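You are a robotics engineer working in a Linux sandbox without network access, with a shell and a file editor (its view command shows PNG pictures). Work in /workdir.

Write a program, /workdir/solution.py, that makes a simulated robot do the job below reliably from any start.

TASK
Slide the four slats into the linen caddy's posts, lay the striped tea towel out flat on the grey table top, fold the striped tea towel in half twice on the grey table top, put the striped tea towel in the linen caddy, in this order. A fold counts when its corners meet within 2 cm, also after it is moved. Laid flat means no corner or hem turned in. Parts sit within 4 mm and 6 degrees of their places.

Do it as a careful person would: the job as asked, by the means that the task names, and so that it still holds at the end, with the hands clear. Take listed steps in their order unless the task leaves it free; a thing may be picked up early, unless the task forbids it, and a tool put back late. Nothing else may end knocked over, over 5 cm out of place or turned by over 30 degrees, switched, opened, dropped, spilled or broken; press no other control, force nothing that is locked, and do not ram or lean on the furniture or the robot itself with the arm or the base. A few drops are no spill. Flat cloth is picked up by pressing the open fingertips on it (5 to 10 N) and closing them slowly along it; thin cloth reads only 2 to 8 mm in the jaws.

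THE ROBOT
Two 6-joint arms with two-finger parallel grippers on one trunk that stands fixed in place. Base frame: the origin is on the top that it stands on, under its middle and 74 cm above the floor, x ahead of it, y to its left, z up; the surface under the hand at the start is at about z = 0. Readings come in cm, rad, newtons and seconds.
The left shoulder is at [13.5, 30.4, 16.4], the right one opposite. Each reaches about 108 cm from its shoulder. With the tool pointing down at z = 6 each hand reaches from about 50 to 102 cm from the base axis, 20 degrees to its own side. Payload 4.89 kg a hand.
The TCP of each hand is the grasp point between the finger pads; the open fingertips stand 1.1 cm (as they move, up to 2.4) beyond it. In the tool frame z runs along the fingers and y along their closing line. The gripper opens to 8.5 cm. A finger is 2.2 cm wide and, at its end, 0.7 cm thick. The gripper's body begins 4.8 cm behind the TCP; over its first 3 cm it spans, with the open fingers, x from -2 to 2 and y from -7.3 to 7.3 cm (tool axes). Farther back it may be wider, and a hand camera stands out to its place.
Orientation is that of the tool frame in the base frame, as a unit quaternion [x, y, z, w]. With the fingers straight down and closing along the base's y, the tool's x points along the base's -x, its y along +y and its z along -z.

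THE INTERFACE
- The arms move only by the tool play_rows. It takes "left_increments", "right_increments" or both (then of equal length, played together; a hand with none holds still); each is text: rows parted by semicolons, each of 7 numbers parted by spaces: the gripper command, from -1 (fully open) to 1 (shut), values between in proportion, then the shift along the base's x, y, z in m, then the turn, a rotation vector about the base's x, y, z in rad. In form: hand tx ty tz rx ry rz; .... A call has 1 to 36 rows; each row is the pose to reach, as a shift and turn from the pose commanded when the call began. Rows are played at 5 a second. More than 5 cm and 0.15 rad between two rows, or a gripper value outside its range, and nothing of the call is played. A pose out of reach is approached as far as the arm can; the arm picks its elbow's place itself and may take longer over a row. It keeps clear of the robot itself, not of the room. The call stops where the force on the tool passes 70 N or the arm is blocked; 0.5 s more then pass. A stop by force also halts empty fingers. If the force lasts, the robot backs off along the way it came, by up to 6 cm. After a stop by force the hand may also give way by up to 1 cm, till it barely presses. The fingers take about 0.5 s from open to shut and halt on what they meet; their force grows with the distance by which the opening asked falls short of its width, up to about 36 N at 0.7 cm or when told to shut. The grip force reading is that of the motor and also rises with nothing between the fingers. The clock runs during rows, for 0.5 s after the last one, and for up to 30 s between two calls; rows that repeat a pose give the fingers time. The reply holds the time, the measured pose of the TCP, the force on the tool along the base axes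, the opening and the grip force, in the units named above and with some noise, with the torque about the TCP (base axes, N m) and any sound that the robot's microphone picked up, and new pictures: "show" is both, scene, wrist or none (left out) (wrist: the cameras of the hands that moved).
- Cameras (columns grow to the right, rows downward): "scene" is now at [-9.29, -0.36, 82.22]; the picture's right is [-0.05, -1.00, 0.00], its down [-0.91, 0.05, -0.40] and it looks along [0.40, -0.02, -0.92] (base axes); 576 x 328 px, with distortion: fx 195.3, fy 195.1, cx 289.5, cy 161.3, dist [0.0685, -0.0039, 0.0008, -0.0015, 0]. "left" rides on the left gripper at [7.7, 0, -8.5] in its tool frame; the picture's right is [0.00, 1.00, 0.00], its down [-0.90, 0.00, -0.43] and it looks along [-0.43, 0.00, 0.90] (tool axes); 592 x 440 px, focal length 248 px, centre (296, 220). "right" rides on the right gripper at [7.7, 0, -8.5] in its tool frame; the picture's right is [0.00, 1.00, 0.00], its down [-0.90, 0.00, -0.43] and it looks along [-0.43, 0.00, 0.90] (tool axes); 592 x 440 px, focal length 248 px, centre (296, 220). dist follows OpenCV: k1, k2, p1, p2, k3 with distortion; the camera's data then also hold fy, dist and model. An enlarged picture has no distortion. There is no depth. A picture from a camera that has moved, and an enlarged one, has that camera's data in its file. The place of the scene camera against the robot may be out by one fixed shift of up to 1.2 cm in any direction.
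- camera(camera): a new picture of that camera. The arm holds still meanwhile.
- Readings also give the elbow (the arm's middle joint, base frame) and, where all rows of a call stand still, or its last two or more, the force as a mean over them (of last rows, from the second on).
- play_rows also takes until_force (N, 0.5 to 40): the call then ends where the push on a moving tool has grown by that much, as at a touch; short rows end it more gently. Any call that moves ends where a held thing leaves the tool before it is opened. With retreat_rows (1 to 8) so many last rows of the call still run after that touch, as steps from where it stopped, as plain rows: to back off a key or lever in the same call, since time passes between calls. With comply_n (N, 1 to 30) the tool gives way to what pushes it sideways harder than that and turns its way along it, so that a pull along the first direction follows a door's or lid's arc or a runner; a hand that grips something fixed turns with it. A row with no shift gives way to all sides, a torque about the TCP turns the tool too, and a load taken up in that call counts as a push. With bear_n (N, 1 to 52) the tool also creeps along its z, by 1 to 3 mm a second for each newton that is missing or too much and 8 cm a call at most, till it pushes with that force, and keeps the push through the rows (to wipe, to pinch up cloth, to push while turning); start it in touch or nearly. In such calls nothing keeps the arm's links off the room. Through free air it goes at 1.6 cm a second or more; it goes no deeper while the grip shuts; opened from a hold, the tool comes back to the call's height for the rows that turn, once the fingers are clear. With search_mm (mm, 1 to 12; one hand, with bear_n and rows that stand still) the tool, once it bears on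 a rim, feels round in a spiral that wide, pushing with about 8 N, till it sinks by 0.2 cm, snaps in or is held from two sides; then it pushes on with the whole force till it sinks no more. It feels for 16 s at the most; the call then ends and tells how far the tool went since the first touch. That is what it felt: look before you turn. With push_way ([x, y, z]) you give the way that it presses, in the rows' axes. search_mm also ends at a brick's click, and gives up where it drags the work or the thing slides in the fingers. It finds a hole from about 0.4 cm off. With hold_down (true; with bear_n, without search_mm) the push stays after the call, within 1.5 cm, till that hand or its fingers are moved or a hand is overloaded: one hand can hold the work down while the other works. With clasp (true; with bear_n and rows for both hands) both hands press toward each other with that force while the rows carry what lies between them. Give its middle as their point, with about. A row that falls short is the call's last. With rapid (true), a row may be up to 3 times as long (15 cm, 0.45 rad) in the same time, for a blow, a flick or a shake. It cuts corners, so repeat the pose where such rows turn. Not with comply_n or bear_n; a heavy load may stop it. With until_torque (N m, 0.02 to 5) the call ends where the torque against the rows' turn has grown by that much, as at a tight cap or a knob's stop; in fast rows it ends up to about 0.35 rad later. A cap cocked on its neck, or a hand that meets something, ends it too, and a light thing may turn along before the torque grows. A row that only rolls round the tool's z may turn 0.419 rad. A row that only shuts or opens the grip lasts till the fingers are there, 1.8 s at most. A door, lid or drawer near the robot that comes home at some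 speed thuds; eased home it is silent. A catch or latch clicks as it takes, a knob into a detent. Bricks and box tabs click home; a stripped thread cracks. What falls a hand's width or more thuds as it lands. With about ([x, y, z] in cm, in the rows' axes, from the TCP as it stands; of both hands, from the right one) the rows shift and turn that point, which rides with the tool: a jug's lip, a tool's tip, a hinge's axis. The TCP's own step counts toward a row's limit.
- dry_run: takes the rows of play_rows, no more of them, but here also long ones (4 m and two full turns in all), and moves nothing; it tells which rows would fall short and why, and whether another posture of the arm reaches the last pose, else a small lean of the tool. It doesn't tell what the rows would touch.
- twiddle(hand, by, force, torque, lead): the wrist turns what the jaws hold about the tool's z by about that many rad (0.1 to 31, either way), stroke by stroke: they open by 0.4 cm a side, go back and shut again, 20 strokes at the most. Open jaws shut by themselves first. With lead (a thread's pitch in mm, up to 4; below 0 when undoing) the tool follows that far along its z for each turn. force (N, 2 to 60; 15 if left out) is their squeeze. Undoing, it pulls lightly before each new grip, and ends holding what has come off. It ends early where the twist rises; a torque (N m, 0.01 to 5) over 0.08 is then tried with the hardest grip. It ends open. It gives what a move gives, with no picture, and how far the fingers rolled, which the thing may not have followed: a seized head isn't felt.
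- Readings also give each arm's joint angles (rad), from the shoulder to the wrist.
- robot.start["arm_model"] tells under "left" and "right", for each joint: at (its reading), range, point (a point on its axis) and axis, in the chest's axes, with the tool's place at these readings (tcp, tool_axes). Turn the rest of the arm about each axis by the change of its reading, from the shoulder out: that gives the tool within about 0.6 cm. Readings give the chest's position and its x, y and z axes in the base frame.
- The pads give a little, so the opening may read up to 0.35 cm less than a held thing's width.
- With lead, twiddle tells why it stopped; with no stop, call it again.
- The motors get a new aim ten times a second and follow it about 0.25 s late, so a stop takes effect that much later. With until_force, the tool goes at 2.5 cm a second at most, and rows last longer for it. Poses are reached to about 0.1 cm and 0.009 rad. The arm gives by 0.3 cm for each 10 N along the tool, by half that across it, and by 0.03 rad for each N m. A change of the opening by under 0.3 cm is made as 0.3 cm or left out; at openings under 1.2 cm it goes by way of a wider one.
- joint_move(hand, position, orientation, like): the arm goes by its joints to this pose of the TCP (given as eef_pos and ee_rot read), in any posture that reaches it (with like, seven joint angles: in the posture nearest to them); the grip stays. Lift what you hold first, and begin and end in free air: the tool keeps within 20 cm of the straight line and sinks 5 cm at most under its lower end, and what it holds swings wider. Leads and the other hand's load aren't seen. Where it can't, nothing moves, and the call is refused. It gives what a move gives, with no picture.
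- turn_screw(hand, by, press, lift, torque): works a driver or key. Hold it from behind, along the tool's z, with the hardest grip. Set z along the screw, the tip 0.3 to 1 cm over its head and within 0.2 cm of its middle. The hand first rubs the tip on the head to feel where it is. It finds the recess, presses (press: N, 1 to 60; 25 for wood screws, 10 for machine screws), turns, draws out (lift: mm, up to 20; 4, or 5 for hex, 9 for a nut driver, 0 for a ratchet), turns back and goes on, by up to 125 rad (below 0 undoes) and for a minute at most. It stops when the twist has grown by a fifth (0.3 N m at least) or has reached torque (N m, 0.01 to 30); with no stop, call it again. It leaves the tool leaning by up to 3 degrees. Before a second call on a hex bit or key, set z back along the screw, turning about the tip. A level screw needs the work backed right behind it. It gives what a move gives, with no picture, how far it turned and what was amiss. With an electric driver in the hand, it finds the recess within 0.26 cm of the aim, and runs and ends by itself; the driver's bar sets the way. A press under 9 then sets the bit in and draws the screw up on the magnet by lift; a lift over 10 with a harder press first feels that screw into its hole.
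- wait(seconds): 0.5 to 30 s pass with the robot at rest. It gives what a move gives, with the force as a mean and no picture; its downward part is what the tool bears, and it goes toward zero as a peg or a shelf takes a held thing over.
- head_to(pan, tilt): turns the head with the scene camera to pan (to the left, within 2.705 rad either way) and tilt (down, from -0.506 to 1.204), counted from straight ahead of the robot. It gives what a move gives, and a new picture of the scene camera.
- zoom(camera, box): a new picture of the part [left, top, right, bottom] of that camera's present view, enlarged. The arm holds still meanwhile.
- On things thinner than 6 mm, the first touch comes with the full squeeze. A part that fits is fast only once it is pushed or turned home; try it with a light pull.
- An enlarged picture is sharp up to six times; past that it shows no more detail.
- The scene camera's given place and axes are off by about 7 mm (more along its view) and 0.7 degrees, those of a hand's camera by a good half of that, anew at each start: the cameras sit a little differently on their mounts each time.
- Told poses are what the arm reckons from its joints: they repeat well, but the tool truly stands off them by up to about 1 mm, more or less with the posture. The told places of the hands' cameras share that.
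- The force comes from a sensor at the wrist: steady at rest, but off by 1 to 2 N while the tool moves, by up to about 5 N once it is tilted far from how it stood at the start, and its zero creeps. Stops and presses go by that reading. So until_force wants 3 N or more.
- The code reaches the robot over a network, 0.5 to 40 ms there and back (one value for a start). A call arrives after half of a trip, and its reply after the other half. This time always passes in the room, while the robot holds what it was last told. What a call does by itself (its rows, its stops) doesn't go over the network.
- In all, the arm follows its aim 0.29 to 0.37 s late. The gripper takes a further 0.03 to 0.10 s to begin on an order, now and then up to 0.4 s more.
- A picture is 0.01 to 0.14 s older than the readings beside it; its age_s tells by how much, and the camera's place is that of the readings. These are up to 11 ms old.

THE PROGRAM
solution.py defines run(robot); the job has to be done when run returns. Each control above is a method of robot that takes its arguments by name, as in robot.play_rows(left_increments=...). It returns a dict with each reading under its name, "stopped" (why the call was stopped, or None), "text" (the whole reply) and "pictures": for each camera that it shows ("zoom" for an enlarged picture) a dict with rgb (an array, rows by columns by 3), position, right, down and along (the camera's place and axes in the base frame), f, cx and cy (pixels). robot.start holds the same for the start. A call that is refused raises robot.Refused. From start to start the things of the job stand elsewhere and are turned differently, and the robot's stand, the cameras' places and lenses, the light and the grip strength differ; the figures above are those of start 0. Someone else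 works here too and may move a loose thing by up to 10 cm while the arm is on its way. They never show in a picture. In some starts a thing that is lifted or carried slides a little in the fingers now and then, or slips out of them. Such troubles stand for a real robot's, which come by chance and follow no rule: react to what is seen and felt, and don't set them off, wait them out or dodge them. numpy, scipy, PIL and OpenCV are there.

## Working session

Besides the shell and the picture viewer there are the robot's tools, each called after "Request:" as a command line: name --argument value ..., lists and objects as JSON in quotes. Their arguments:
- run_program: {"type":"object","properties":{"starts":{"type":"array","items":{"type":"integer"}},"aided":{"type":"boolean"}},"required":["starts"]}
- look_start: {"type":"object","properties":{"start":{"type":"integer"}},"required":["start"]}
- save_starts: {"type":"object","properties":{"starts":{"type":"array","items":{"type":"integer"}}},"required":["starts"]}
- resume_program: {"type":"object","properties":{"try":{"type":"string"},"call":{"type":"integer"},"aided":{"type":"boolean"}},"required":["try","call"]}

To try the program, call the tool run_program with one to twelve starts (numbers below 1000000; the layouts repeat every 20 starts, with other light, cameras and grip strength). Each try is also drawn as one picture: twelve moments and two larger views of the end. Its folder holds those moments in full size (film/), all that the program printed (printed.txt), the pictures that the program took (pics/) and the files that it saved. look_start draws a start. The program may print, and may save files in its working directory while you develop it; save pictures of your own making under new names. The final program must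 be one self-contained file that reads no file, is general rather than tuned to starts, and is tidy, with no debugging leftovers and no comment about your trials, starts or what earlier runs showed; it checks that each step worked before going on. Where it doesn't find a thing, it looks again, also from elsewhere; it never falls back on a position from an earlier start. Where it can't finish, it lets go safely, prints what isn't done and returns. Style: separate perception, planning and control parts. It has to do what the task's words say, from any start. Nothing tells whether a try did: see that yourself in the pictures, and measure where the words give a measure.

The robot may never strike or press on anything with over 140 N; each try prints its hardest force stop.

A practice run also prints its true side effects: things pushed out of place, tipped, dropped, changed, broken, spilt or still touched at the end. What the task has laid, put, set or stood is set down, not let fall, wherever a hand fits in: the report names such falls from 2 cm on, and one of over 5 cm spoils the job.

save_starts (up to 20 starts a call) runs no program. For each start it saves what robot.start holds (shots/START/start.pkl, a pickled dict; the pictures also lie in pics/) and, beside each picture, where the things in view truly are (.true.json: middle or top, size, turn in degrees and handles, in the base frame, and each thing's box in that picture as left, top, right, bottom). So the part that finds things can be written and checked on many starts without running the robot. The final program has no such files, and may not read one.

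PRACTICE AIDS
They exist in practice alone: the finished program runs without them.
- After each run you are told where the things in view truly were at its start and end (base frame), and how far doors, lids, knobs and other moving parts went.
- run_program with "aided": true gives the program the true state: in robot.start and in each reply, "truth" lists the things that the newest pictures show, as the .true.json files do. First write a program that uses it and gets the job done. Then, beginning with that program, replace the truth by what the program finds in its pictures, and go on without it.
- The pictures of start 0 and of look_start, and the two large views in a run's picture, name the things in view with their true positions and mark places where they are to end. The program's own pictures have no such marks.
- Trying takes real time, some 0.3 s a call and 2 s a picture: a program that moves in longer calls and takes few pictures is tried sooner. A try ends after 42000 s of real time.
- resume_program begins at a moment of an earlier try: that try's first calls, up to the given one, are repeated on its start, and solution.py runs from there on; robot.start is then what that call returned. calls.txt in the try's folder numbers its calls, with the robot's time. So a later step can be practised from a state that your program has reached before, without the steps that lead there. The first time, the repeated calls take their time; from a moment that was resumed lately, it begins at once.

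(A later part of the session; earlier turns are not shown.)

```bash
cd /workdir && cat src/40_cloth.py src/70_survey.py
```

```text
# ======================================================================================
# Perception: the table and the towel
# ======================================================================================

TOWEL_MAP = Grid((16.0, -84.0), (82.0, 45.0), 0.15)
OUTLINE_STEP = 0.25
CLOTH_TOP = 0.25
NEAR_LEFT, FAR_LEFT, FAR_RIGHT, NEAR_RIGHT = range(4)
FAR, NEAR = 1, 3
QUARTERS = np.array([[-1, 1], [1, 1], [1, -1], [-1, -1]])


@dataclass(frozen=True)
class Room:
    """The free part of the table: its far edge, its right edge and the caddy on its left."""
    far: float
    right: float
    caddy: Body

    @property
    def left(self):
        return float(self.caddy.corners()[:, 1].min())


def find_room(view, caddy):
    """The table's grey ends ahead of the camera and to its right; the floor beyond is warmer, or washed out."""
    rgb, seen = view.from_above(TOWEL_MAP, 0.0)
    tone = tones_against_table(rgb, seen)
    grey = seen & (tone[..., WARMTH] < 0.11) & (tone[..., LIGHTNESS] > -1.0) & (rgb[..., 0] < 243)
    row, column = TOWEL_MAP.cells(view.camera.place).astype(int)
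    band = int(18.0 / TOWEL_MAP.cell)
    rows = np.flatnonzero(ndimage.median_filter(grey[:, column - band:column + band].mean(axis=1), 15) > 0.5)
    columns = np.flatnonzero(ndimage.median_filter(grey[max(row - band, 0):row + band].mean(axis=0), 15) > 0.5)
    return Room(*TOWEL_MAP.places([rows[-1] + 0.5, columns[0] - 0.5]), caddy) if len(rows) and len(columns) else None


def disc(radius):
    size = 2 * int(round(radius / TOWEL_MAP.cell)) + 1
    return cv2.getStructuringElement(cv2.MORPH_ELLIPSE, (size, size))


def grown(mask, radius):
    change = cv2.dilate if radius > 0 else cv2.erode
    return change(mask.astype(np.uint8), disc(abs(radius))).astype(bool)


def parts_touching(mask, seeds):
    labels = ndimage.label(mask)[0]
    return mask & np.isin(labels, labels[seeds])


def hidden_by(points, view, z):
    """The cells at this height that lie behind the hull of these points."""
    eye = view.camera.place
    shadow = eye + (points - eye) * (eye[2] - z) / (eye[2] - points[:, 2:])
    cells = cv2.convexHull(np.round(TOWEL_MAP.cells(shadow)[:, ::-1]).astype(np.int32))
    return cv2.fillConvexPoly(np.zeros(TOWEL_MAP.shape, np.uint8), cells, 1).astype(bool)


def towel_cells(rgb, clear):
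    """The cells of the towel and of its stripes. Shadows and sheen are soft, the towel's edge is sharp."""
    tone = tones_against_table(rgb, clear)
    stripes = clear & (tone[..., WARMTH] > 0.45) & (tone[..., LIGHTNESS] > -0.9)
    if stripes.sum() * TOWEL_MAP.cell ** 2 < 1.0:
        return None
    red = np.log(cv2.GaussianBlur(rgb[..., 0], (0, 0), 0.8) + 12.0)
    white = np.percentile(red[grown(stripes, 1.0) & clear], 80)
    grey = np.median(np.r_[red[clear & (red < white - 0.25)], white - 0.25])
    slope = np.hypot(*np.gradient(red)) / TOWEL_MAP.cell
    sheen = (tone[..., WARMTH] < 0.02) & (red < white - 0.035)
    plain = grown(clear & (slope < 0.2) & (sheen | (red < (grey + white) / 2)), -0.45) & ~grown(stripes, 2.0)
    warm = clear & (tone[..., WARMTH] > 0.13) & grown(stripes, 3.2) & ~grown(stripes, 0.45) | stripes
    markers = np.zeros(TOWEL_MAP.shape, np.int32)
    markers[parts_touching(plain, grown(~clear, 1.0))] = 1
    markers[warm | (clear & ~sheen & (red > white - 0.15 * (white - grey)))] = 2
    levels = np.where(clear, np.clip(120 * (red - white) + 230, 30, 255), 0).astype(np.uint8)
    basin = clear & (cv2.watershed(np.dstack([levels] * 3), markers) != 1)
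    nearest = ndimage.distance_transform_edt(grown(basin | ~clear, 0.45), return_distances=False, return_indices=True)
    beside = red[tuple(nearest)]
    cells = grown(grown(basin & (red > beside + np.clip((white - beside) / 2, 0.03, 0.15)) | warm, 0.3), -0.3)
    return ndimage.binary_fill_holes(cells), stripes


@dataclass(frozen=True)
class Corner:
    """A point of the outline, with the ways from it along the hem and along the short edge.

    The score tells how well the stripes and the angle there suit a true corner of the towel, the
    freedom how much bare table lies beside its two edges.
    """
    place: np.ndarray
    hem: np.ndarray
    edge: np.ndarray
    score: float
    freedom: float

    @property
    def is_true(self):
        return self.score > 0.7

    @property
    def inward(self):
        return unit(self.hem + self.edge)

    @property
    def handedness(self):
        """1 if the towel lies to the left of the hem, else -1."""
        return float(np.sign(left_of(self.hem) @ self.edge))


class Towel:
    """The towel as it lies: its cells on the map, its outline and the corners of that."""

    def __init__(self, cells, stripes):
        self.cells, self.stripes = cells, stripes
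        self.area = cells.sum() * TOWEL_MAP.cell ** 2
        contour = max(cv2.findContours(cells.astype(np.uint8), cv2.RETR_EXTERNAL, cv2.CHAIN_APPROX_NONE)[0], key=len)
        points = ndimage.gaussian_filter1d(TOWEL_MAP.places(contour[:, 0, ::-1]), 1.0, axis=0, mode="wrap")
        run = np.r_[0.0, np.cumsum(np.linalg.norm(np.diff(points, axis=0), axis=1))]
        self.outline = np.column_stack([np.interp(np.arange(0, run[-1], OUTLINE_STEP), run, part) for part in points.T])
        angle = wrap(np.radians(cv2.minAreaRect(self.outline.astype(np.float32))[2]), np.pi / 2)
        self.axes = np.array([direction(angle), left_of(direction(angle))])
        self.corners = [self.corner_at(index) for index in self.bends()]

    @staticmethod
    def among(cells, stripes):
        """The patch of these cells that has most of the stripes, if it is large enough."""
        labels, count = ndimage.label(cells)
        patch = cells & (labels == np.argmax(ndimage.sum_labels(cells & grown(stripes, 4.0), labels, range(count + 1))))
        return Towel(patch, stripes) if patch.sum() * TOWEL_MAP.cell ** 2 > 20.0 else None

    @staticmethod
    def on_table(view, room):
        """The towel on the free part of the table, if it is there."""
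        rgb, seen = view.from_above(TOWEL_MAP, CLOTH_TOP)
        x, y, _ = np.moveaxis(TOWEL_MAP.points(0.0), -1, 0)
        free = (x < room.far) & (y > room.right) & ~hidden_by(room.caddy.corners(), view, CLOTH_TOP)
        found = towel_cells(rgb, ndimage.binary_erosion(seen & free & (y < room.caddy.pose.place[1]), disc(0.45)))
        return found and Towel.among(*found)

    @staticmethod
    def in_caddy(view, caddy):
        """What shows of the towel against the caddy's wooden floor, if anything does."""
        rgb, seen = view.from_above(TOWEL_MAP, CADDY_FLOOR + CLOTH_TOP)
        warmth = tones_against_table(rgb, seen)[..., WARMTH]
        inside = caddy.pose.outward(block((0.0, 0.0), POST_PLACE - 0.7, 0.0) + CADDY_FLOOR * UP)
        white = grown(hidden_by(inside, view, CADDY_FLOOR + CLOTH_TOP) & (warmth < 0.3), -0.3)
        cells = ndimage.binary_fill_holes(grown(grown(white, 3.0), -2.7))
        return Towel.among(cells, cells & (warmth > 0.45))

    def bends(self):
        """Where the outline turns sharply outward."""
        span = int(2.0 / OUTLINE_STEP)
        before = unit(self.outline - np.roll(self.outline, span, axis=0))
        after = unit(np.roll(self.outline, -span, axis=0) - self.outline)
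        turn = np.arctan2(before[:, 0] * after[:, 1] - before[:, 1] * after[:, 0], (before * after).sum(axis=1))
        turn *= np.sign(turn.sum())
        return np.flatnonzero((turn > 0.55) & (turn == ndimage.maximum_filter1d(turn, 2 * span + 1, mode="wrap")))

    def corner_at(self, index):
        place = self.outline[index]
        steps = np.arange(int(0.5 / OUTLINE_STEP), int(3.5 / OUTLINE_STEP))
        arms = [self.outline.take(index + side * steps, axis=0, mode="wrap") for side in (-1, 1)]
        ways = [unit(arm[len(arm) // 2:].mean(axis=0) - arm[:len(arm) // 2].mean(axis=0)) for arm in arms]
        crookedness = sum(np.std(arm @ left_of(way)) for arm, way in zip(arms, ways))
        shape = np.clip(1.1 - (ways[0] @ ways[1]) ** 2 - crookedness, 0.0, 1.1)
        beside = [place + run * way - other for way, other in (ways, ways[::-1]) for run in np.arange(0.0, 8.0, 0.25)]
        freedom = 1.0 - TOWEL_MAP.sample(self.cells, beside).mean()
        return max((Corner(place, hem, edge, shape * self.stripe_match(place, hem, edge), freedom)
                    for hem, edge in (ways, ways[::-1])), key=lambda corner: corner.score)

    def stripe_match(self, place, hem, edge):
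        """The share of lines across the hem on which a white band is followed by the wide stripe."""
        depths = np.arange(0.4, 4.6, 0.15)
        lines = place + np.arange(0.7, 4.0, 0.5)[:, None, None] * hem + depths[:, None] * edge
        orange = TOWEL_MAP.sample(self.stripes, lines) > 0.5
        first = depths[orange.argmax(axis=1)]
        return float(np.mean((1.3 < first) & (first < 3.2) & (orange.sum(axis=1) >= 5)))

    def hem_shows(self, start, end):
        """Whether a stripe lies open beside most of this line."""
        across = np.arange(-4.5, 4.5, 0.3)[:, None] * left_of(unit(end - start))
        lines = np.linspace(start, end, 24)[3:-3, None] + across
        return (TOWEL_MAP.sample(self.stripes, lines) > 0.5).any(axis=1).mean() > 0.8

    def oblong(self):
        """The outline's outermost points: near left, far left, far right and near right."""
        return np.array([self.outline[np.argmax(self.outline @ way)] + 0.15 * way for way in unit(QUARTERS @ self.axes)])

    def squared(self, index):
        """The oblong's corner as it would lie if its tip weren't turned up."""
        across, along = QUARTERS[index][:, None] * self.axes
        near = self.outline[np.linalg.norm(self.outline - self.oblong()[index], axis=1) < 3.0]
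        return Corner((near @ across).max() * across + (near @ along).max() * along, -along, -across, 1.0, 1.0)

    def hem(self, side):
        """The corners of the far or the near hem, one for each hand."""
        return dict(zip(HANDS, map(self.squared, (FAR_LEFT, FAR_RIGHT) if side == FAR else (NEAR_LEFT, NEAR_RIGHT))))

    def size(self):
        """The lengths of the oblong's left, far, right and near side."""
        corners = self.oblong()
        return np.linalg.norm(np.roll(corners, -1, axis=0) - corners, axis=1)

    def unevenness(self):
        """How far the outline strays from the oblong's sides."""
        corners = self.oblong().astype(np.float32)
        return max(abs(cv2.pointPolygonTest(corners, tuple(point), True)) for point in self.outline)

    def misfit(self, short, long):
        """How far the oblong's sides are from these lengths."""
        return float(np.abs(self.size() - [short, long] * 2).max())

    def turned_in(self):
        """The oblong's corners at which no true corner shows."""
        return [index for index, place in enumerate(self.oblong())
                if not any(corner.is_true and distance(corner.place, place) < 1.0 for corner in self.corners)]

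    def lies_open(self):
        return self.area > 0.85 * TOWEL_LONG * TOWEL_SHORT and self.misfit(TOWEL_SHORT, TOWEL_LONG) < 8.0

    def lies_flat(self):
        return (not self.turned_in() and self.misfit(TOWEL_SHORT, TOWEL_LONG) < 1.3
                and self.area > 0.96 * TOWEL_LONG * TOWEL_SHORT and self.unevenness() < 1.9)

    def lies_folded(self, times):
        return self.misfit(TOWEL_SHORT / 2, TOWEL_LONG / times) < 2.2 and self.unevenness() < 2.5


def rim_height(views, corner):
    """How far the hem's rim stands above the wide stripe near this corner, from their parallax in two views."""
    depths = np.arange(-3.0, 6.0, 0.04)
    lines = (at_height(corner.place) + np.arange(0.8, 3.0, 0.2)[:, None, None] * at_height(corner.hem)
             + depths[:, None] * at_height(corner.edge))
    widths = []
    for view in views:
        rgb = ndimage.gaussian_filter1d(view.colours(view.pixels(lines)), 1.5, axis=1)
        warmth = tones(rgb)[..., WARMTH]
        stripe = depths[np.argmax(warmth > np.percentile(warmth, [15, 90]) @ [0.55, 0.45], axis=1)]
        rise = np.gradient(np.log(rgb[..., 0] + 12.0), axis=1) * (depths < stripe[:, None] - 0.4)
        widths.append(stripe - depths[np.argmax(rise, axis=1)])
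    parallax = np.median(widths[0] - widths[1])
    first, second = (view.camera.place for view in views)
    return first[2] * parallax / (distance(first, second) + abs(parallax))


# ======================================================================================
# The job: keeping track of the caddy
# ======================================================================================

OUT_OF_SIGHT = {LEFT: hand_pose([58.0, 30.0, 36.0], 0.0), RIGHT: hand_pose([58.0, -12.0, 36.0], 0.0)}
OUT_OF_THE_WAY = {LEFT: hand_pose([48.0, 54.0, 30.0], 0.0), RIGHT: hand_pose([48.0, -42.0, 30.0], 0.0)}
FAR_ASIDE = OUT_OF_THE_WAY | {RIGHT: hand_pose([48.0, -66.0, 30.0], 0.0)}
WORK_AREA = block((45.0, -3.0), (30.0, 62.0), POST_TOP)


class CaddyWatch:
    """Knows where the caddy is, which of its sides are filled, and where the loose slats are."""

    def __init__(self, arms, cameras):
        self.arms, self.cameras = arms, cameras
        self.caddy = None
        self.filled = set()
        self.loose = []

    def get_bearings(self):
        """Find the caddy and calibrate both hand cameras on it."""
        self.arms.grip(HANDS, SLAT_OPENING)
        self.search()
        for hand in HANDS:
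            self.calibrate(hand)
        return self.caddy

    def stand_back(self):
        self.arms.travel(OUT_OF_THE_WAY)

    def seated(self, caddy=None):
        return [slots(caddy or self.caddy)[side] for side in sorted(self.filled)]

    def overview(self):
        self.arms.travel(OUT_OF_SIGHT)
        return self.cameras.look("scene", WORK_AREA)

    def view_from(self, hand, pose, points):
        self.arms.travel(OUT_OF_THE_WAY | {hand: pose})
        self.arms.rest()
        return self.cameras.look(hand, points)

    def search(self):
        """Find the caddy roughly: from the head, or failing that from a hand."""
        caddy = spot_caddy(self.overview())
        for y in (10.0, 35.0, -15.0):
            caddy = caddy or spot_caddy(self.view_from(LEFT, viewpoint([45.0, y, 0.0], 0.0, 0.1, 46.0), WORK_AREA))
        if caddy is None:
            raise Setback("the caddy is not to be seen")
        self.caddy = self.turned_like_before(caddy)

    def turned_like_before(self, caddy):
        before = self.caddy.pose.yaw if self.caddy else 0.0
        return caddy.at(Pose(caddy.pose.place, spin(before + wrap(caddy.pose.yaw - before, np.pi))))

    def surroundings(self):
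        return self.caddy.pose.outward(block((0.0, 0.0), CADDY_HALF + 2.5, POST_TOP))

    def sighting(self, view, freedom, least=0.75):
        """The caddy fitted to a picture, from where it was or else from where it is spotted."""
        for spot in (lambda _: self.caddy, spot_caddy):
            guess = spot(view)
            if guess is not None:
                guess = self.turned_like_before(guess)
                fit = fit_body([view], guess, freedom, [*self.seated(guess), *self.loose])
                if fit.agreement > least:
                    return fit
        return None

    def viewpoints(self, hand):
        """Poses round the caddy from which this hand sees it; those farther aside come first."""
        for aside, yaw, side in itertools.product((15.0, 6.0), (0.0, -np.pi / 2, -np.pi / 4), (1, -1)):
            yaw *= SIDE[hand]
            pose = viewpoint(self.caddy.pose.place + at_height(side * aside * left_of(direction(yaw)), 3.0), yaw, 0.1, 36.0)
            if within_reach(hand, pose.place) and distance(pose.place, OUT_OF_THE_WAY[OTHER[hand]].place) > 20.0:
                yield pose

    def calibrate(self, hand):
        """Look at the caddy from several sides to learn how this hand's camera is mounted."""
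        correction = self.cameras.corrections[hand] = np.zeros(6)
        views = [self.view_from(hand, pose, self.surroundings()) for pose in itertools.islice(self.viewpoints(hand), 4)]
        for least in (0.5, 0.75):
            fits = [self.sighting(view.remounted(correction), NEARLY_ON_TABLE, least) for view in views]
            sightings = [replace(fit.matches[0], view=view) for view, fit in zip(views, fits) if fit]
            correction, caddy, error = calibrate(sightings, self.caddy)
        if len(sightings) < 3 or error > 0.6:
            raise Setback(f"the {hand} camera's views of the caddy don't agree")
        self.cameras.corrections[hand], self.caddy = correction, caddy

    def measure(self, hand=LEFT, aside=0.0):
        """Look at the caddy from above and take its place from that."""
        for _ in range(2):
            pose = viewpoint(self.caddy.pose.place + [0.0, aside, 3.0], 0.0, 0.1, 38.0)
            view = self.view_from(hand, pose, self.surroundings())
            fit = self.sighting(view, ON_TABLE)
            if fit:
                self.caddy = fit.body
                return view
            self.search()
        raise Setback("the caddy can't be made out clearly")

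    def check_slats(self):
        """Measure the caddy and forget every slat that isn't where it should be."""
        view = self.measure(aside=5.0)
        for side in sorted(self.filled):
            slot = slots(self.caddy)[side]
            others = [self.caddy, *self.loose, *(slots(self.caddy)[other] for other in self.filled - {side})]
            fit = fit_body([view], slot, ON_TABLE / 20, others, 5)
            if fit.agreement < 0.5 or not fit.body.pose.near(slot.pose, SLAT_THICKNESS + 0.2, 0.1):
                self.filled.remove(side)
        if self.loose:
            view = self.cameras.look(LEFT, np.concatenate([slat.corners() for slat in self.loose]))
            fits = [fit_body([view], slat, ON_TABLE / 10, self.beside(slat), 5) for slat in self.loose]
            self.loose = [slat for slat, fit in zip(self.loose, fits) if fit.agreement > 0.5]

    def beside(self, slat):
        return [self.caddy, *self.seated(), *(other for other in self.loose if other is not slat)]

    def missing(self):
        """The lengths of the slats that aren't accounted for."""
        return set(Counter(map(slat_length, slots(self.caddy))) - Counter(map(slat_length, self.seated() + self.loose)))

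    def inspect(self, place, yaw):
        """Look for slats round a place, from above it and from both sides of this direction."""
        middle, yaw = at_height(place, 2.0), easier_yaw(LEFT, place, yaw)
        poses = [viewpoint(middle + at_height(aside * left_of(direction(yaw))), yaw, 0.1, 40.0)
                 for aside in np.linspace(-18.0, 18.0, 13)]
        poses = [pose for pose in poses if within_reach(LEFT, pose.place)]
        if len(poses) < 5:
            return
        above = min(poses[2:-2], key=lambda pose: distance(pose.place, middle))
        views = [self.view_from(LEFT, pose, block(place, (18.0, 18.0), POST_TOP))
                 for pose in (poses[0], above, poses[-1])]
        while self.missing():
            found = find_slats(views, middle, self.caddy, self.seated() + self.loose, self.missing())
            known = len(self.filled) + len(self.loose)
            for slat in found:
                sides = {side for side, slot in enumerate(slots(self.caddy)) if sits_in(slat, slot)}
                self.filled |= sides
                self.loose += [] if sides or slat_length(slat) not in self.missing() else [slat]
            if len(self.filled) + len(self.loose) == known:
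                break

    def take_stock(self, last_seen=None):
        """Account for all four slats, looking first where one was last seen and then everywhere."""
        self.check_slats()
        if self.missing() and last_seen is not None:
            self.inspect(last_seen.place, last_seen.yaw)
        if self.missing():
            known = [*self.seated(), *self.loose]
            patches = spot_green(self.overview())
            patches.sort(key=lambda patch: any(slat.gap([at_height(patch[0], 3.0)]) < 3.0 for slat in known))
            for place, yaw in patches:
                if self.missing():
                    self.inspect(place, yaw)
```

```bash
cd /workdir && cat src/60_control.py src/72_slats.py
```

```text
# ======================================================================================
# Control
# ======================================================================================

MOST_ROWS = 36
CLEAR_HEIGHT = 13.0


class Setback(Exception):
    """A step has not worked; the message says what is amiss."""


def keep_trying(step, recover, tries, failure):
    """Repeat a step until it returns something, and recover from each setback on the way."""
    for _ in range(tries):
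        try:
            outcome = step()
            if outcome:
                return outcome
        except Setback as setback:
            print(f"Setback: {setback}")
            for _ in range(2):
                with suppress(Setback):
                    recover()
                    break
    raise Setback(failure)


class Arms:
    """Moves the two hands and keeps track of what they were last told."""

    def __init__(self, robot):
        self.robot = robot
        self.reading = robot.start
        self.aims = {hand: self.pose(hand) for hand in HANDS}
        self.widths = {hand: min(self.opening(hand), FULL_OPENING) for hand in HANDS}

    def pose(self, hand):
        return Pose(np.array(self.reading[f"{hand}_eef_pos"]), Rotation.from_quat(self.reading[f"{hand}_ee_rot"]))

    def force(self, hand):
        return np.array(self.reading[f"{hand}_wrist_force"])

    def torque(self, hand):
        return np.array(self.reading[f"{hand}_wrist_torque"])

    def opening(self, hand):
        return float(self.reading[f"{hand}_opening"])

    def row(self, hand, pose, width):
        aim = self.aims[hand]
        numbers = [1 - 2 * width / FULL_OPENING, *(pose.place - aim.place) / 100,
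                   *(pose.turn * aim.turn.inv()).as_rotvec()]
        return " ".join(f"{number:.5f}" for number in numbers)

    def follow(self, paths, widths=None, **options):
        """Play paths of equal length, with an opening for each row; returns why they stopped, if so."""
        count = len(next(iter(paths.values())))
        widths = {hand: [self.widths[hand]] * count for hand in paths} | (widths or {})
        for first in range(0, count, MOST_ROWS):
            rows = range(first, min(first + MOST_ROWS, count))
            texts = {f"{hand}_increments": "; ".join(self.row(hand, path[k], widths[hand][k]) for k in rows)
                     for hand, path in paths.items()}
            try:
                self.reading = self.robot.play_rows(**texts, **options)
            except self.robot.Refused as refusal:
                raise Setback(f"a move was refused: {refusal}") from refusal
            stopped = self.reading["stopped"] or ("out of reach" in self.reading["text"] and "a pose is out of reach")
            for hand, path in paths.items():
                self.aims[hand] = self.pose(hand) if stopped else path[rows[-1]]
                self.widths[hand] = widths[hand][rows[-1]]
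            if stopped:
                return stopped
        return None

    def complete(self, paths, width):
        widths = None if width is None else {hand: [width] * len(path) for hand, path in paths.items()}
        stopped = self.follow(paths, widths)
        if stopped:
            raise Setback(stopped)

    def move(self, *stages, step=4.5, width=None):
        """Go straight to each set of poses in turn."""
        self.complete(paths_through(self.aims, stages, step), width)

    def lead(self, *stances, step=2.5, width=None):
        """Take up each of these stances in turn."""
        self.complete(stance_paths([stances[0].of(self.aims), *stances], step), width)

    def travel(self, goals, height=CLEAR_HEIGHT, **options):
        """Go to these poses by a way that keeps above this height."""
        over = {hand: raised(goal, height) for hand, goal in goals.items()}
        stages = [over, goals] if any(goal.place[2] < height - 0.5 for goal in goals.values()) else [goals]
        if any(self.aims[hand].place[2] < height - 0.5 for hand in goals):
            stages.insert(0, {hand: raised(self.aims[hand], height) for hand in goals})
        self.move(*stages, **options)

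    def trim(self, hand, goal):
        """Take out what is left between a hand and its goal."""
        for _ in range(3):
            pose = self.pose(hand)
            if distance(pose.place[:2], goal.place[:2]) < 0.03 and (pose.turn * goal.turn.inv()).magnitude() < 0.003:
                break
            self.aims[hand] = pose
            self.move({hand: goal})

    def shift(self, hands, shift, step=4.5):
        self.move({hand: self.aims[hand].shifted(shift) for hand in hands}, step=step)

    def grip(self, hands, width):
        self.follow({hand: [self.aims[hand]] for hand in hands}, {hand: [width] for hand in hands})

    def rest(self, seconds=0.5):
        self.reading = self.robot.wait(seconds=seconds)

    def push(self, hand, shift, force, step=0.3):
        """Go slowly until the push has grown by this force; tells whether it did."""
        start = self.aims[hand]
        parts = np.linspace(0, 1, int(np.ceil(np.linalg.norm(shift) / step)) + 1)[1:]
        stopped = self.follow({hand: [start.shifted(part * np.asarray(shift)) for part in parts]}, until_force=force)
        if stopped:
            self.aims[hand] = start.shifted(unit(shift) * ((self.pose(hand).place - start.place) @ unit(shift)))
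        return bool(stopped)


class Cameras:
    """Takes enlarged pictures, corrected for how each hand camera truly sits on its mount."""

    def __init__(self, robot, arms):
        self.robot = robot
        self.arms = arms
        self.whole = {name: View.of(picture) for name, picture in robot.start["pictures"].items()}
        self.corrections = {name: np.zeros(6) for name in self.whole}

    def look(self, name, points):
        """A picture of the part of the camera's view that holds these points."""
        whole = self.whole[name]
        if name in HANDS:
            mount = Pose(CAMERA_PLACE, Rotation.from_matrix(CAMERA_AXES.T))
            whole = replace(whole, camera=self.arms.pose(name) * mount)
        pixels = whole.pixels(points)
        low = np.clip(pixels.min(axis=0) - 8, 0, whole.size - 100)
        high = np.clip(pixels.max(axis=0) + 8, low + 60, whole.size)
        reply = self.robot.zoom(camera=name, box=[int(edge) for edge in (*low, *high)])
        return View.of(reply["pictures"]["zoom"]).remounted(self.corrections[name])


# ======================================================================================
# The job: the slats
# ======================================================================================

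class SlatFitter:
    """Slides the slats into the posts with the left hand."""

    def __init__(self, arms, cameras, watch):
        self.arms, self.cameras, self.watch = arms, cameras, watch
        self.last_seen = None

    def fit_all(self):
        keep_trying(self.fit_next, self.let_go, 24, "a slat won't go into its posts")

    def fit_next(self):
        """Work on one slat, unless all four are seen to be in place; tells whether they are."""
        self.watch.take_stock(self.last_seen)
        if len(self.watch.filled) == 4:
            return True
        self.advance(*self.next_slat())
        return False

    def next_slat(self):
        """The loose slat that is nearest to the caddy, the way to take it and the side for it."""
        watch = self.watch
        choices = [(slat, side) for slat in watch.loose for side, slot in enumerate(slots(watch.caddy))
                   if side not in watch.filled and slat_length(slot) == slat_length(slat)]
        if not choices:
            raise Setback("a slat is not to be found")
        slat, side = min(choices, key=lambda choice: distance(choice[0].pose.place, watch.caddy.pose.place))
        return slat, slat_grasp(slat, watch.beside(slat)), side

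    def advance(self, slat, grasp, side):
        """Bring a slat one step nearer: free it, lay it flat, stand it up or slide it in."""
        grasp = self.approach(slat, grasp)
        held = grasp.pose.inward(self.last_seen.place)
        if grasp.room < 0.0 and not grasp.by_faces:
            self.draw_clear(slat, grasp)
            return
        self.pick(slat, grasp)
        if grasp.by_faces:
            self.slide_in(slat, held, side)
        elif grasp.lean > 1.25 and self.arms.opening(LEFT) > SLAT_HEIGHT - 0.4:
            self.stand_up(held)
        else:
            self.set_on_floor(LEFT, held)

    def approach(self, slat, grasp):
        """Stop over the slat and make sure that it is still there."""
        others = self.watch.beside(slat)
        self.watch.loose = [other for other in self.watch.loose if other is not slat]
        self.last_seen = slat.pose
        self.arms.travel({LEFT: grasp.pose.shifted(12.0 * UP)}, width=grasp.width)
        fit = fit_body([self.cameras.look(LEFT, slat.corners())], slat, ON_TABLE / 10, others, 6)
        if fit.agreement < 0.35:
            raise Setback("the slat has been moved")
        if grasp.lean > 0.1:
            return grasp
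        self.last_seen = fit.body.pose
        return slat_grasp(fit.body, others)

    def pick(self, slat, grasp):
        arms = self.arms
        arms.move({LEFT: grasp.pose.nudged([0.0, 0.0, -4.5, 0.0, 0.0, 0.0])})
        unladen = arms.force(LEFT)[2]
        if arms.push(LEFT, grasp.pose.place - arms.aims[LEFT].place, 5.0, step=0.5):
            if distance(arms.pose(LEFT).place, grasp.pose.place) > (1.5 if grasp.by_faces else 0.4):
                raise Setback("the fingers don't get round the slat")
            arms.shift([LEFT], 0.25 * UP)
        arms.grip([LEFT], 0.0)
        if arms.opening(LEFT) > grasp.span + 0.6:
            self.release(LEFT)
            raise Setback("the fingers have closed on more than the slat")
        self.check_hold(LEFT)
        start = arms.aims[LEFT]
        self.carry(LEFT, start.shifted(1.5 * UP))
        if arms.force(LEFT)[2] < unladen - 4.0:
            arms.move({LEFT: start}, step=0.5)
            self.release(LEFT)
            raise Setback("the slat doesn't come up alone")
        self.carry(LEFT, start.shifted((CARRY_HEIGHT - slat.corners()[:, 2].min()) * UP))

    def holds(self, hand):
        return self.arms.widths[hand] == 0.0 and self.arms.opening(hand) > SLAT_THICKNESS / 2

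    def check_hold(self, hand):
        if not self.holds(hand):
            raise Setback("the slat is not in the fingers")

    def carry(self, hand, *poses):
        try:
            self.arms.move(*({hand: pose} for pose in poses), step=3.0)
        finally:
            self.last_seen = self.arms.pose(hand)
        self.check_hold(hand)

    def slide_in(self, slat, held, side):
        arms, watch = self.arms, self.watch
        home = holding_pose(LEFT, held, slots(watch.caddy)[side].pose, arms.aims[LEFT].yaw + np.pi)
        inward = unit(at_height(watch.caddy.pose.place - slots(watch.caddy)[side].pose.place))
        self.carry(LEFT, home.shifted(3.0 * inward + (CARRY_HEIGHT - CADDY_FLOOR) * UP))
        in_hand = slat.at(arms.pose(LEFT) * Pose(held, FINGERS_DOWN))
        view = self.cameras.look(LEFT, watch.surroundings())
        fit = fit_body([view], watch.caddy, ON_TABLE / 10, [in_hand, *watch.seated()], 5)
        if fit.agreement < 0.3 or distance(fit.body.pose.place, watch.caddy.pose.place) > 0.25:
            watch.measure()
            home = holding_pose(LEFT, held, slots(watch.caddy)[side].pose, home.yaw + np.pi)
        self.carry(LEFT, home.shifted((CARRY_HEIGHT - CADDY_FLOOR) * UP))
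        self.find_grooves(home)
        arms.push(LEFT, (home.place[2] - 0.6 - arms.aims[LEFT].place[2]) * UP, 10.0, step=0.4)
        arrived = self.holds(LEFT) and abs(arms.pose(LEFT).place[2] - home.place[2]) < 0.3
        self.release(LEFT)
        if arrived or self.press_home(slots(watch.caddy)[side]):
            watch.filled.add(side)

    def press_home(self, slot):
        """Press on a slat with the closed fingertips; tells whether its top is then at the right height."""
        arms = self.arms
        top = Pose(at_height(slot.pose.place, SLAT_TOP + FINGERTIP), arms.aims[LEFT].turn)
        arms.move({LEFT: top.shifted(6.0 * UP)}, width=0.0)
        arms.push(LEFT, -6.8 * UP, 8.0)
        miss = arms.pose(LEFT).place[2] - top.place[2]
        arms.move({LEFT: raised(top, CLEAR_HEIGHT)})
        return abs(miss) < 0.3

    def find_grooves(self, home):
        """Lower the slat gently, a little to one side or the other until it enters both posts."""
        arms = self.arms
        rim = home.shifted((POST_TOP - CADDY_FLOOR) * UP)
        arms.push(LEFT, (rim.place[2] + 0.35 - arms.aims[LEFT].place[2]) * UP, 4.0)
        for along, across, turn in GROOVE_SEARCH:
            self.check_hold(LEFT)
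            height = max(arms.aims[LEFT].place[2] + 0.15, rim.place[2] + 0.4)
            goal = raised(rim.nudged([along, across, 0.0, 0.0, 0.0, turn]), height)
            arms.move({LEFT: goal})
            arms.trim(LEFT, goal)
            if not arms.push(LEFT, (rim.place[2] - 1.2 - height) * UP, 3.5, step=0.2):
                return
            arms.shift([LEFT], 0.2 * UP)
        raise Setback("the slat doesn't enter the grooves")

    def release(self, hand):
        self.arms.grip([hand], min(self.arms.opening(hand) + SLAT_OPENING - SLAT_THICKNESS, FULL_OPENING))
        self.arms.move({hand: raised(self.arms.aims[hand], CLEAR_HEIGHT)}, step=3.0)

    def set_on_floor(self, hand, held):
        """Set a slat down slantwise in the middle of the caddy, where there is room all round it."""
        spot = self.watch.caddy.pose * Pose((CARRY_HEIGHT + SLAT_HEIGHT / 2) * UP, spin(0.55))
        self.carry(hand, holding_pose(hand, held, spot, self.arms.aims[hand].yaw + np.pi))
        self.arms.push(hand, -(CARRY_HEIGHT + SLAT_HEIGHT / 2) * UP, 4.0, step=0.4)
        self.release(hand)

    def stand_up(self, held):
        """Pass a slat that is held flat to the right hand, which stands it on its edge."""
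        arms = self.arms
        place = at_height(self.watch.caddy.pose.place, CARRY_HEIGHT + SLAT_HEIGHT / 2)
        giver, taker = handover_poses(place, held)
        self.carry(LEFT, giver)
        taken, taker = taker.inward(place), arms.pose(LEFT) * giver.inverse() * taker
        arms.move({RIGHT: taker.nudged([0.0, 0.0, -7.0, 0.0, 0.0, 0.0])}, width=SLAT_OPENING + 1.0)
        arms.push(RIGHT, taker.place - arms.aims[RIGHT].place, 5.0, step=0.5)
        arms.grip([RIGHT], 0.0)
        self.check_hold(RIGHT)
        arms.grip([LEFT], SLAT_HEIGHT + 1.5)
        arms.move({LEFT: arms.aims[LEFT].nudged([0.0, 0.0, -8.0, 0.0, 0.0, 0.0])}, {LEFT: OUT_OF_THE_WAY[LEFT]})
        self.set_on_floor(RIGHT, taken)

    def draw_clear(self, slat, grasp):
        """Slide a lying slat away from its neighbours with the fingertips."""
        arms, others = self.arms, self.watch.beside(slat)
        ways = [side * at_height(left_of(direction(slat.pose.yaw))) for side in (-1, 1)]
        way = max(ways, key=lambda each: min(thing.gap([at_height(slat.pose.place + 4 * each, 4.0)]) for thing in others))
        arms.move({LEFT: Pose(slat.pose.place + (FINGERTIP + 3.0) * UP, grasp.pose.turn)}, width=0.5)
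        arms.push(LEFT, -4.0 * UP, 4.0)
        arms.shift([LEFT], -0.1 * UP)
        arms.push(LEFT, 3.0 * way, 8.0)
        self.release(LEFT)

    def let_go(self):
        """After a setback: empty hands draw back, and a slat that is still held is set down."""
        arms = self.arms
        holder = next((hand for hand in HANDS if self.holds(hand)), None)
        for hand in set(HANDS) - {holder}:
            if arms.aims[hand].place[2] < 2 * CLEAR_HEIGHT:
                arms.grip([hand], max(arms.widths[hand], SLAT_OPENING))
                arms.move({hand: arms.aims[hand].nudged([0.0, 0.0, -8.0, 0.0, 0.0, 0.0])})
            if holder:
                arms.travel({hand: OUT_OF_THE_WAY[hand]})
        if holder:
            try:
                self.set_on_floor(holder, np.array([0.0, 0.0, SLAT_HEIGHT / 2 - SLAT_BITE]))
            except Setback:
                self.release(holder)
```

```bash
cd /workdir && cat src/00_head.py src/20_view.py src/50_poses.py; cat dev/harness.py dev/common.py dev/y11.py; pgrep -af python | head
```

```text
"""Build the linen caddy, then spread, fold and stow the tea towel.

Lengths are in cm and angles in rad, in the robot's base frame, unless a name says otherwise.
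The file has five parts: geometry, perception, planning, control and the job itself.
"""
import itertools
from collections import Counter
from contextlib import suppress
from dataclasses import astuple, dataclass, replace

import cv2
import numpy as np
from scipy import ndimage
from scipy.optimize import least_squares
from scipy.spatial.transform import Rotation

LEFT, RIGHT = "left", "right"
HANDS = (LEFT, RIGHT)
OTHER = {LEFT: RIGHT, RIGHT: LEFT}
UP = np.array([0.0, 0.0, 1.0])

# The arms.
SIDE = {LEFT: 1.0, RIGHT: -1.0}
ARM_BASE = {LEFT: np.array([6.0, 42.0]), RIGHT: np.array([6.0, -42.0])}
ARM_LENGTH = 80.0
WRIST_OFFSET = 13.5
WRIST_RANGE = 2.9
LEAST_REACH = 28.0

# The gripper and its camera, in the tool frame.
FINGERS_DOWN = Rotation.from_quat([0.0, 1.0, 0.0, 0.0])
FULL_OPENING = 8.5
TOOL_LENGTH = 21.0
FINGERTIP = 2.45
FINGER_HALF_WIDTH = 1.1
CAMERA_PLACE = np.array([7.7, 0.0, -8.5])
CAMERA_AXES = np.array([[0.0, 1.0, 0.0], [-0.9028, 0.0, -0.43], [-0.43, 0.0, 0.9028]])
CLEAR_SIGHT = np.array([-0.15, 0.0, 0.9887])

# The caddy (x along its long side) and its slats.
CADDY_HALF = np.array([14.75, 11.75])
CADDY_FLOOR = 0.8
POST_TOP = 6.4
POST_PLACE = np.array([13.97, 10.97])
POST_HALF = 0.78
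SLOT_HALF = 0.37
SLOT_DEPTH = 1.0
LONG_SLAT, SHORT_SLAT = 25.9, 19.9
SLAT_HEIGHT = 5.0
SLAT_THICKNESS = 0.6
SLAT_TOP = CADDY_FLOOR + SLAT_HEIGHT
EDGE_RADIUS = 0.03

# The towel; its stripes run along the long hems.
TOWEL_LONG, TOWEL_SHORT = 46.0, 30.8


# ======================================================================================
# Perception: pictures
# ======================================================================================

@dataclass(frozen=True)
class View:
    """A picture without distortion; the camera's x is its right, y its down, z its view."""
    rgb: np.ndarray
    camera: Pose
    focal: float
    centre: np.ndarray

    @staticmethod
    def of(picture):
        axes = np.array([picture["right"], picture["down"], picture["along"]], float)
        camera = Pose(np.array(picture["position"], float), Rotation.from_matrix(axes.T))
        centre = np.array([picture["cx"], picture["cy"]], float) - 0.5
        return View(np.asarray(picture["rgb"]), camera, float(picture["f"]), centre)

    @property
    def size(self):
        return np.array(self.rgb.shape[1::-1])

    def remounted(self, correction):
        return replace(self, camera=self.camera.nudged(correction))

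    def pixels(self, points):
        points = np.asarray(points, float)
        local = self.camera.inward(points.reshape(-1, 3)).reshape(points.shape)
        return self.centre + self.focal * local[..., :2] / np.maximum(local[..., 2:], 0.1)

    def shows(self, pixels, margin=0):
        return np.all((pixels >= margin) & (pixels <= self.size - 1 - margin), axis=-1)

    def colours(self, pixels):
        return cv2.remap(self.rgb.astype(np.float32), pixels.astype(np.float32), None,
                         cv2.INTER_LINEAR, borderMode=cv2.BORDER_REPLICATE)

    def from_above(self, grid, z):
        """The picture laid on a level plane, and the cells that it covers."""
        pixels = self.pixels(grid.points(z))
        return self.colours(pixels), self.shows(pixels)


LIGHTNESS, WARMTH, GREENNESS = range(3)


def tones(rgb):
    """Lightness, warmth (red over blue) and greenness, on a logarithmic scale."""
    red, green, blue = np.moveaxis(np.log(rgb + 12.0), -1, 0)
    return np.stack([(red + green + blue) / 3, red - blue, green - (0.7 * red + 0.3 * blue)], -1)


def tones_against_table(rgb, seen=None):
    """Tones of a picture, counted from those of the table, which is its commonest greyish colour."""
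    tone = tones(cv2.GaussianBlur(rgb.astype(np.float32), (0, 0), 0.7))
    samples = tone.reshape(-1, 3) if seen is None else tone[seen]
    counts, bins = np.histogram(samples[:, WARMTH], np.arange(-0.4, 0.25, 0.02))
    warmth = bins[np.argmax(ndimage.uniform_filter1d(counts, 3))] + 0.01
    table = samples[np.abs(samples[:, WARMTH] - warmth) < 0.06]
    return tone - np.median(table if len(table) else samples, axis=0)


# ======================================================================================
# Planning: poses and paths of the hands
# ======================================================================================

def hand_pose(place, yaw, pitch=0.0):
    """Fingers down, the camera looking toward yaw; a positive pitch makes it look more steeply."""
    return Pose(np.array(place, float), spin(yaw) * Rotation.from_rotvec([0.0, pitch, 0.0]) * FINGERS_DOWN)


def viewpoint(target, yaw, pitch, stand_off):
    """The pose from which a hand's camera sees the target beside the fingers."""
    turn = hand_pose(target, yaw, pitch).turn
    return Pose(target - turn.apply(stand_off * CLEAR_SIGHT + CAMERA_PLACE), turn)


def tip_reach(width):
    """How far the fingertips stand beyond the TCP at this opening."""
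    return FINGERTIP - 0.0243 * max(width - 1.07, 0.0) ** 2


def finger_skin(width):
    """Points on the fingers, in the tool frame; they get thicker toward the gripper's body."""
    heights = np.linspace(0.0, 7.0, 15)
    thickness = np.interp(heights, [2.0, 3.7, 5.0], [0.8, 1.5, 3.1])
    return np.array([[x * FINGER_HALF_WIDTH, side * (width / 2 + part * thick), tip_reach(width) - height]
                     for height, thick in zip(heights, thickness)
                     for x, side, part in itertools.product((-1, 0, 1), (-1, 1), np.linspace(0, 1, 6))])


def arm_heading(hand, place):
    offset = np.asarray(place)[:2] - ARM_BASE[hand]
    return heading(offset) + SIDE[hand] * np.arcsin(min(WRIST_OFFSET / np.linalg.norm(offset), 1.0))


def wrist_angle(hand, place, yaw):
    return wrap(yaw - arm_heading(hand, place))


def easier_yaw(hand, place, yaw):
    """Of the two yaws with the same closing line, the one that twists the wrist less."""
    return yaw if abs(wrist_angle(hand, place, yaw)) <= np.pi / 2 else wrap(yaw + np.pi)


def reach_to_spare(hand, place):
    """How much farther out a hand could go at this height, with its fingers down."""
    stretched = np.sqrt(max(ARM_LENGTH ** 2 - (place[2] + 7.0) ** 2, 0.0)) + 10.0
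    return np.hypot(stretched, WRIST_OFFSET) - distance(place[:2], ARM_BASE[hand])


def within_reach(hand, place):
    return distance(place[:2], ARM_BASE[hand]) > LEAST_REACH and reach_to_spare(hand, place) > 1.5


def yaw_and_lean(hand, pose):
    """A hand's turn as a yaw inside the wrist's range and a lean."""
    turn = pose.turn * FINGERS_DOWN.inv()
    yaw = 2 * np.arctan2(*turn.as_quat()[2:])
    yaw = arm_heading(hand, pose.place) + wrist_angle(hand, pose.place, yaw)
    return np.r_[yaw, (spin(-yaw) * turn).as_rotvec()]


def eased(rows):
    """Fractions of a way that speed up and slow down, and never step farther than 1 / rows."""
    ramp = np.array([0.2, 0.5, 0.8] if rows > 3 else [0.5] if rows > 1 else [])
    steps = np.r_[ramp, np.ones(max(int(np.ceil(rows - 2 * ramp.sum())), 1)), ramp[::-1]]
    return np.cumsum(steps) / steps.sum()


def straight_paths(starts, goals, step):
    """Paths on which the hands arrive together, going at most so many cm in a row."""
    turns = {hand: (yaw_and_lean(hand, starts[hand]), yaw_and_lean(hand, goals[hand])) for hand in goals}
    rows = max(max(distance(starts[hand].place, goals[hand].place), 32 * distance(*turns[hand])) for hand in goals)
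    paths = {hand: [] for hand in goals}
    for part, (hand, (first, last)) in itertools.product(eased(rows / step), turns.items()):
        yaw, *lean = first + part * (last - first)
        place = starts[hand].place + part * (goals[hand].place - starts[hand].place)
        paths[hand].append(Pose(place, spin(yaw) * Rotation.from_rotvec(lean) * FINGERS_DOWN))
    return paths


def paths_through(starts, stages, step):
    paths = {hand: [] for hand in stages[0]}
    for before, stage in zip([starts, *stages], stages):
        for hand, path in straight_paths(before, stage, step).items():
            paths[hand] += path
    return paths


def raised(pose, height):
    return pose.shifted(max(height - pose.place[2], 0.0) * UP)


# ---------------- development harness ----------------
import pickle, time, sys, traceback, os
np.set_printoptions(precision=2, suppress=True, linewidth=200)
_LOG = open('log.txt', 'w', buffering=1)
def log(*a): print(*a, file=_LOG)
class Spy:
    def __init__(s, robot):
        s._r = robot; s.start = robot.start; s.Refused = robot.Refused; s.n = 0; s.last = robot.start; s.truth = robot.start.get('truth')
    def __getattr__(s, name):
        f = getattr(s._r, name)
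        def call(**kw):
            who = '/'.join(fr.name for fr in traceback.extract_stack()[:-1] if fr.filename == traceback.extract_stack()[-1].filename and fr.name not in ('run', 'follow', 'traced', '<listcomp>', '<dictcomp>', '<genexpr>', '<lambda>'))[-48:]
            try: r = f(**kw)
            except Exception as e:
                log('REFUSED', who, name, repr(e)[:300]); raise
            s.n += 1
            if 'clock' in r:
                s.last = r
                hs = [h for h in HANDS if h + '_increments' in kw] or (HANDS if name != 'dry_run' else [])
                log('#%d t=%.1f %s' % (s.n, r['clock'], who), *['| %s %s y%.1f F%s T%s op%s' % (h[0], r[h + '_eef_pos'], np.degrees(wrap(Pose(0, Rotation.from_quat(r[h + '_ee_rot'])).yaw + np.pi)), r[h + '_wrist_force'], r[h + '_wrist_torque'], r[h + '_opening']) for h in hs], ('STOP ' + r['stopped'][:90]) if r['stopped'] else '')
                extra = [l for l in r['text'].split('\n') if not l.startswith(('clock', 'left_', 'right_', 'chest', 'head', 'stopped', 'left joints', 'right joints'))]
                if extra: log('  NOTE', *extra)
            for cam, pic in (r.get('pictures') or {}).items():
                s.truth = r.get('truth')
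                pickle.dump(dict(pic=pic, cam=kw.get('camera'), who=who, truth=s.truth, last={k: v for k, v in s.last.items() if k not in ('pictures', 'text', 'truth')}), open('snap_%03d.pkl' % s.n, 'wb'))
                log('#%d PIC %s %s' % (s.n, kw.get('camera'), who), *[(t['own_corners'], t['lies_open'], t['top_z']) for t in s.truth or [] if 'own_corners' in t and SHOW_TOWEL])
            return r
        return call
SHOW_TOWEL = False
def brief(x):
    if isinstance(x, Pose): return 'P(%s y%.2f)' % (x.place.round(2), np.degrees(x.yaw))
    if isinstance(x, Body): return 'B' + brief(x.pose) + str(np.degrees(x.pose.turn.as_euler('ZYX'))[1:].round(1))
    if isinstance(x, Fit): return 'Fit(%s a=%.2f n=%d)' % (brief(x.body), x.agreement, sum(m.expected for m in x.matches))
    if isinstance(x, dict): return '{' + ', '.join('%s: %s' % (k, brief(v)) for k, v in x.items()) + '}'
    if isinstance(x, (list, tuple)): return '[' + ', '.join(brief(v) for v in x[:8]) + ']'
    if isinstance(x, np.ndarray): return str(x.round(2).tolist()) if x.size <= 16 else 'arr%s' % (x.shape,)
    if isinstance(x, (float, np.floating)): return '%.3f' % x
    if x is None or isinstance(x, (str, int, bool, np.bool_)): return str(x)
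    if hasattr(x, '__dataclass_fields__') and not isinstance(x, (View, EdgeMatches, Grid)): return type(x).__name__ + '(' + ', '.join(brief(getattr(x, k)) for k in x.__dataclass_fields__) + ')'
    return type(x).__name__
def trace(owner, *names):
    for name in names:
        f = globals().get(name) if owner is None else getattr(owner, name, None)
        if f is None: continue
        def make(f, name):
            def traced(*a, **k):
                t = time.process_time()
                try: r = f(*a, **k)
                except Setback as e:
                    log('  !', name, 'SETBACK', e); raise
                log('  >', name, brief(r)[:600], '(%.1fs)' % (time.process_time() - t)); return r
            return traced
        if owner is None: globals()[name] = make(f, name)
        else: setattr(owner, name, make(f, name))
def prepared(robot):
    spy = Spy(robot)
    if set(spy.start.get('pictures') or {}) != {'scene', 'left', 'right'} or 'left_eef_pos' not in spy.start:
        st = dict(spy.wait(seconds=0.5)); st['pictures'] = {c: spy.camera(camera=c)['pictures'][c] for c in ('left', 'right', 'scene')}; st['truth'] = spy.truth; spy.start = st
    return spy
def seed():
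    import re
    return int(re.findall(r'start(\d+)', os.getcwd())[-1])
SHOW_TOWEL = True
N = int(os.path.basename(os.getcwd())[:3])
trace(None, 'find_room', 'hem_ends', 'first_holds', 'second_hold', 'overhang_in'); trace(ClothHands, 'tighten', 'pinch')
def describe(t, tag):
    log('TOWEL', tag, 'area %.2f' % (t.area / TOWEL_LONG / TOWEL_SHORT), 'size', t.size(), 'uneven %.1f' % t.unevenness(), 'oblong', t.oblong().round(1).tolist(), [(c.place.round(1).tolist(), round(float(c.score), 2)) for c in t.corners if c.score > 0.3]); return t
_look = TowelFolder.glance
def overview(self, *a):
    t = _look(self, *a); return t and describe(t, '')
def look(self, *a): return overview(self, *a)
TowelFolder.glance = look
def true_corners(robot):
    return np.array([t['own_corners'] for t in robot.truth if 'own_corners' in t][0])
def true_overhang(view, room, x):
    c = true_corners(SPY[0]); c = c[(c[:, 1] < room.right + 2) & (c[:, 2] < 4)]
    if not len(c): return 2.8
    o = np.sign(room.right - c[:, 1]) * np.hypot(room.right - c[:, 1], 1.1 * np.minimum(c[:, 2] - 0.1, 0))
    log('TEST overhang', o); return o.mean()
def peek(tag=''):
    s = SPY[0]; p = np.array(s.last['right_eef_pos']); log('TEST', tag, Hold.of({RIGHT: Pose(p, Rotation.from_quat(s.last['right_ee_rot']))}).poses()[RIGHT].outward(FINGERTIP * UP), s.last['right_opening'])
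    SPY[1].look('scene', np.r_[block(p - [3, 0, 0], (15, 18), 0), [p + [0, 0, 5]]])
SPY = []
def run(robot):
    try: go(robot)
    except Setback as e: print('FAILED', e)
def begin(robot):
    robot = prepared(robot); SPY.append(robot); arms = Arms(robot); cams = Cameras(robot, arms); watch = CaddyWatch(arms, cams)
    SPY.append(cams)
    return arms, cams, watch, TowelFolder(arms, cams, watch)
def stage(name): log('STAGE', name, SPY[0].n)
def resumed(robot, src):
    import re
    arms, cams, watch, f = begin(robot)
    for l in open('/workdir/runs/%s_start%d/log.txt' % (src, seed())):
        w = l.split()
        if l.startswith('CORR'): cams.corrections[w[1]] = np.array(w[2:], float)
        if l.startswith('CADDY'): watch.caddy = caddy_body(Pose(np.array(w[1:4], float), spin(float(w[4])))); watch.filled = {0, 1, 2, 3}
        m = re.search(r'find_room Room\(([-\d.]+), ([-\d.]+)', l)
        if m: f.room = Room(float(m.group(1)), float(m.group(2)), watch.caddy)
    for h in HANDS: log('CORR', h, *cams.corrections[h])
    log('CADDY', *watch.caddy.pose.place, watch.caddy.pose.yaw); log('find_room', brief(f.room))
    return arms, cams, watch, f
def peek(tag=''):
    s = SPY[0]; p = np.array(s.last['right_eef_pos']); tip = Pose(p, Rotation.from_quat(s.last['right_ee_rot'])).outward(FINGERTIP * UP); log('TEST', tag, tip, s.last['right_opening'])
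    if tag in ('hanging', 'wall', 'in'): SPY[1].look('scene', np.r_[block(p, (15, 18), 0), [p + [0, 0, 5]]])
    else: SPY[1].look(RIGHT, SPY[1].arms.pose(RIGHT).outward(block((-1, 0), (8, 7), 0.1) + [0, 0, 3]))
T0 = time.time()
class TooSlow(Exception): pass
def minutes(): return (time.time() - T0) / 60
_rim = rim_height
def rim_height(views, corner):
    c = true_corners(SPY[0]); z = c[np.argmin(np.linalg.norm(c[:, :2] - corner.place, axis=1)), 2]; h = _rim(views, corner)
    log('RIM', SPY[0].n, *corner.place, *corner.hem, *corner.edge, z); log('RIMH', z, round(h, 2))
    return h
def closeups(arms, cams, corner, out, tag, z=0.0):
    "two looks at a stack of corners; out = the way from the pack's middle to the corner"
    for k, (yaw, pitch, off) in enumerate(((heading(out), 0.13, 19.0), (heading(-out), -0.5, 19.0))):
        if abs(wrist_angle(RIGHT, corner, yaw)) > 2.8: continue
        pose = viewpoint(at_height(corner - 2.0 * out, z), yaw, pitch, off + (5.0 if z else 0.0))
        if not within_reach(RIGHT, pose.place): continue
        try: arms.travel({RIGHT: pose}, height=14.0, width=FULL_OPENING)
        except Setback: continue
        arms.rest(); log('CLOSE', tag, k, *corner)
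        cams.look(RIGHT, block(corner - 2.0 * out, (6, 6), 1.0) + z * UP)
def go(robot):
    arms, cams, watch, f = begin(robot)
    watch.get_bearings()
    for h in HANDS: log('CORR', h, *cams.corrections[h])
    fitter = SlatFitter(arms, cams, watch); fitter.fit_all(); log('CADDY', *watch.caddy.pose.place, watch.caddy.pose.yaw); stage('slats')
    fetch = f.fetch
    def timed(*a):
        if minutes() > 50: raise TooSlow()
        return fetch(*a)
    f.fetch = timed
    for k in range(5):
        n = seed() + k
        TUNE.update(aside=[2.3, 3.1][n % 2], inset=[6.0, 8.0][n // 2 % 2], stow_aside=[3.9, 3.0, 2.3][n % 3])
        log('TEST', TUNE)
        try:
            t = f.spread(); stage('flat')
            t = f.fold_lengthwise(t); stage('fold1')
            t = f.fold_across(t); stage('fold2')
            closeups(arms, cams, t.oblong()[FAR_LEFT], unit([1.0, 1.0]), 'fold2')
            t = f.stow(t); t and describe(t, 'caddy'); stage('stowed')
            if minutes() > 42: return
        except Setback as e:
            print('ROUND FAILED', e); log('SETBACK', e); f.let_go()
        except TooSlow:
            return
```

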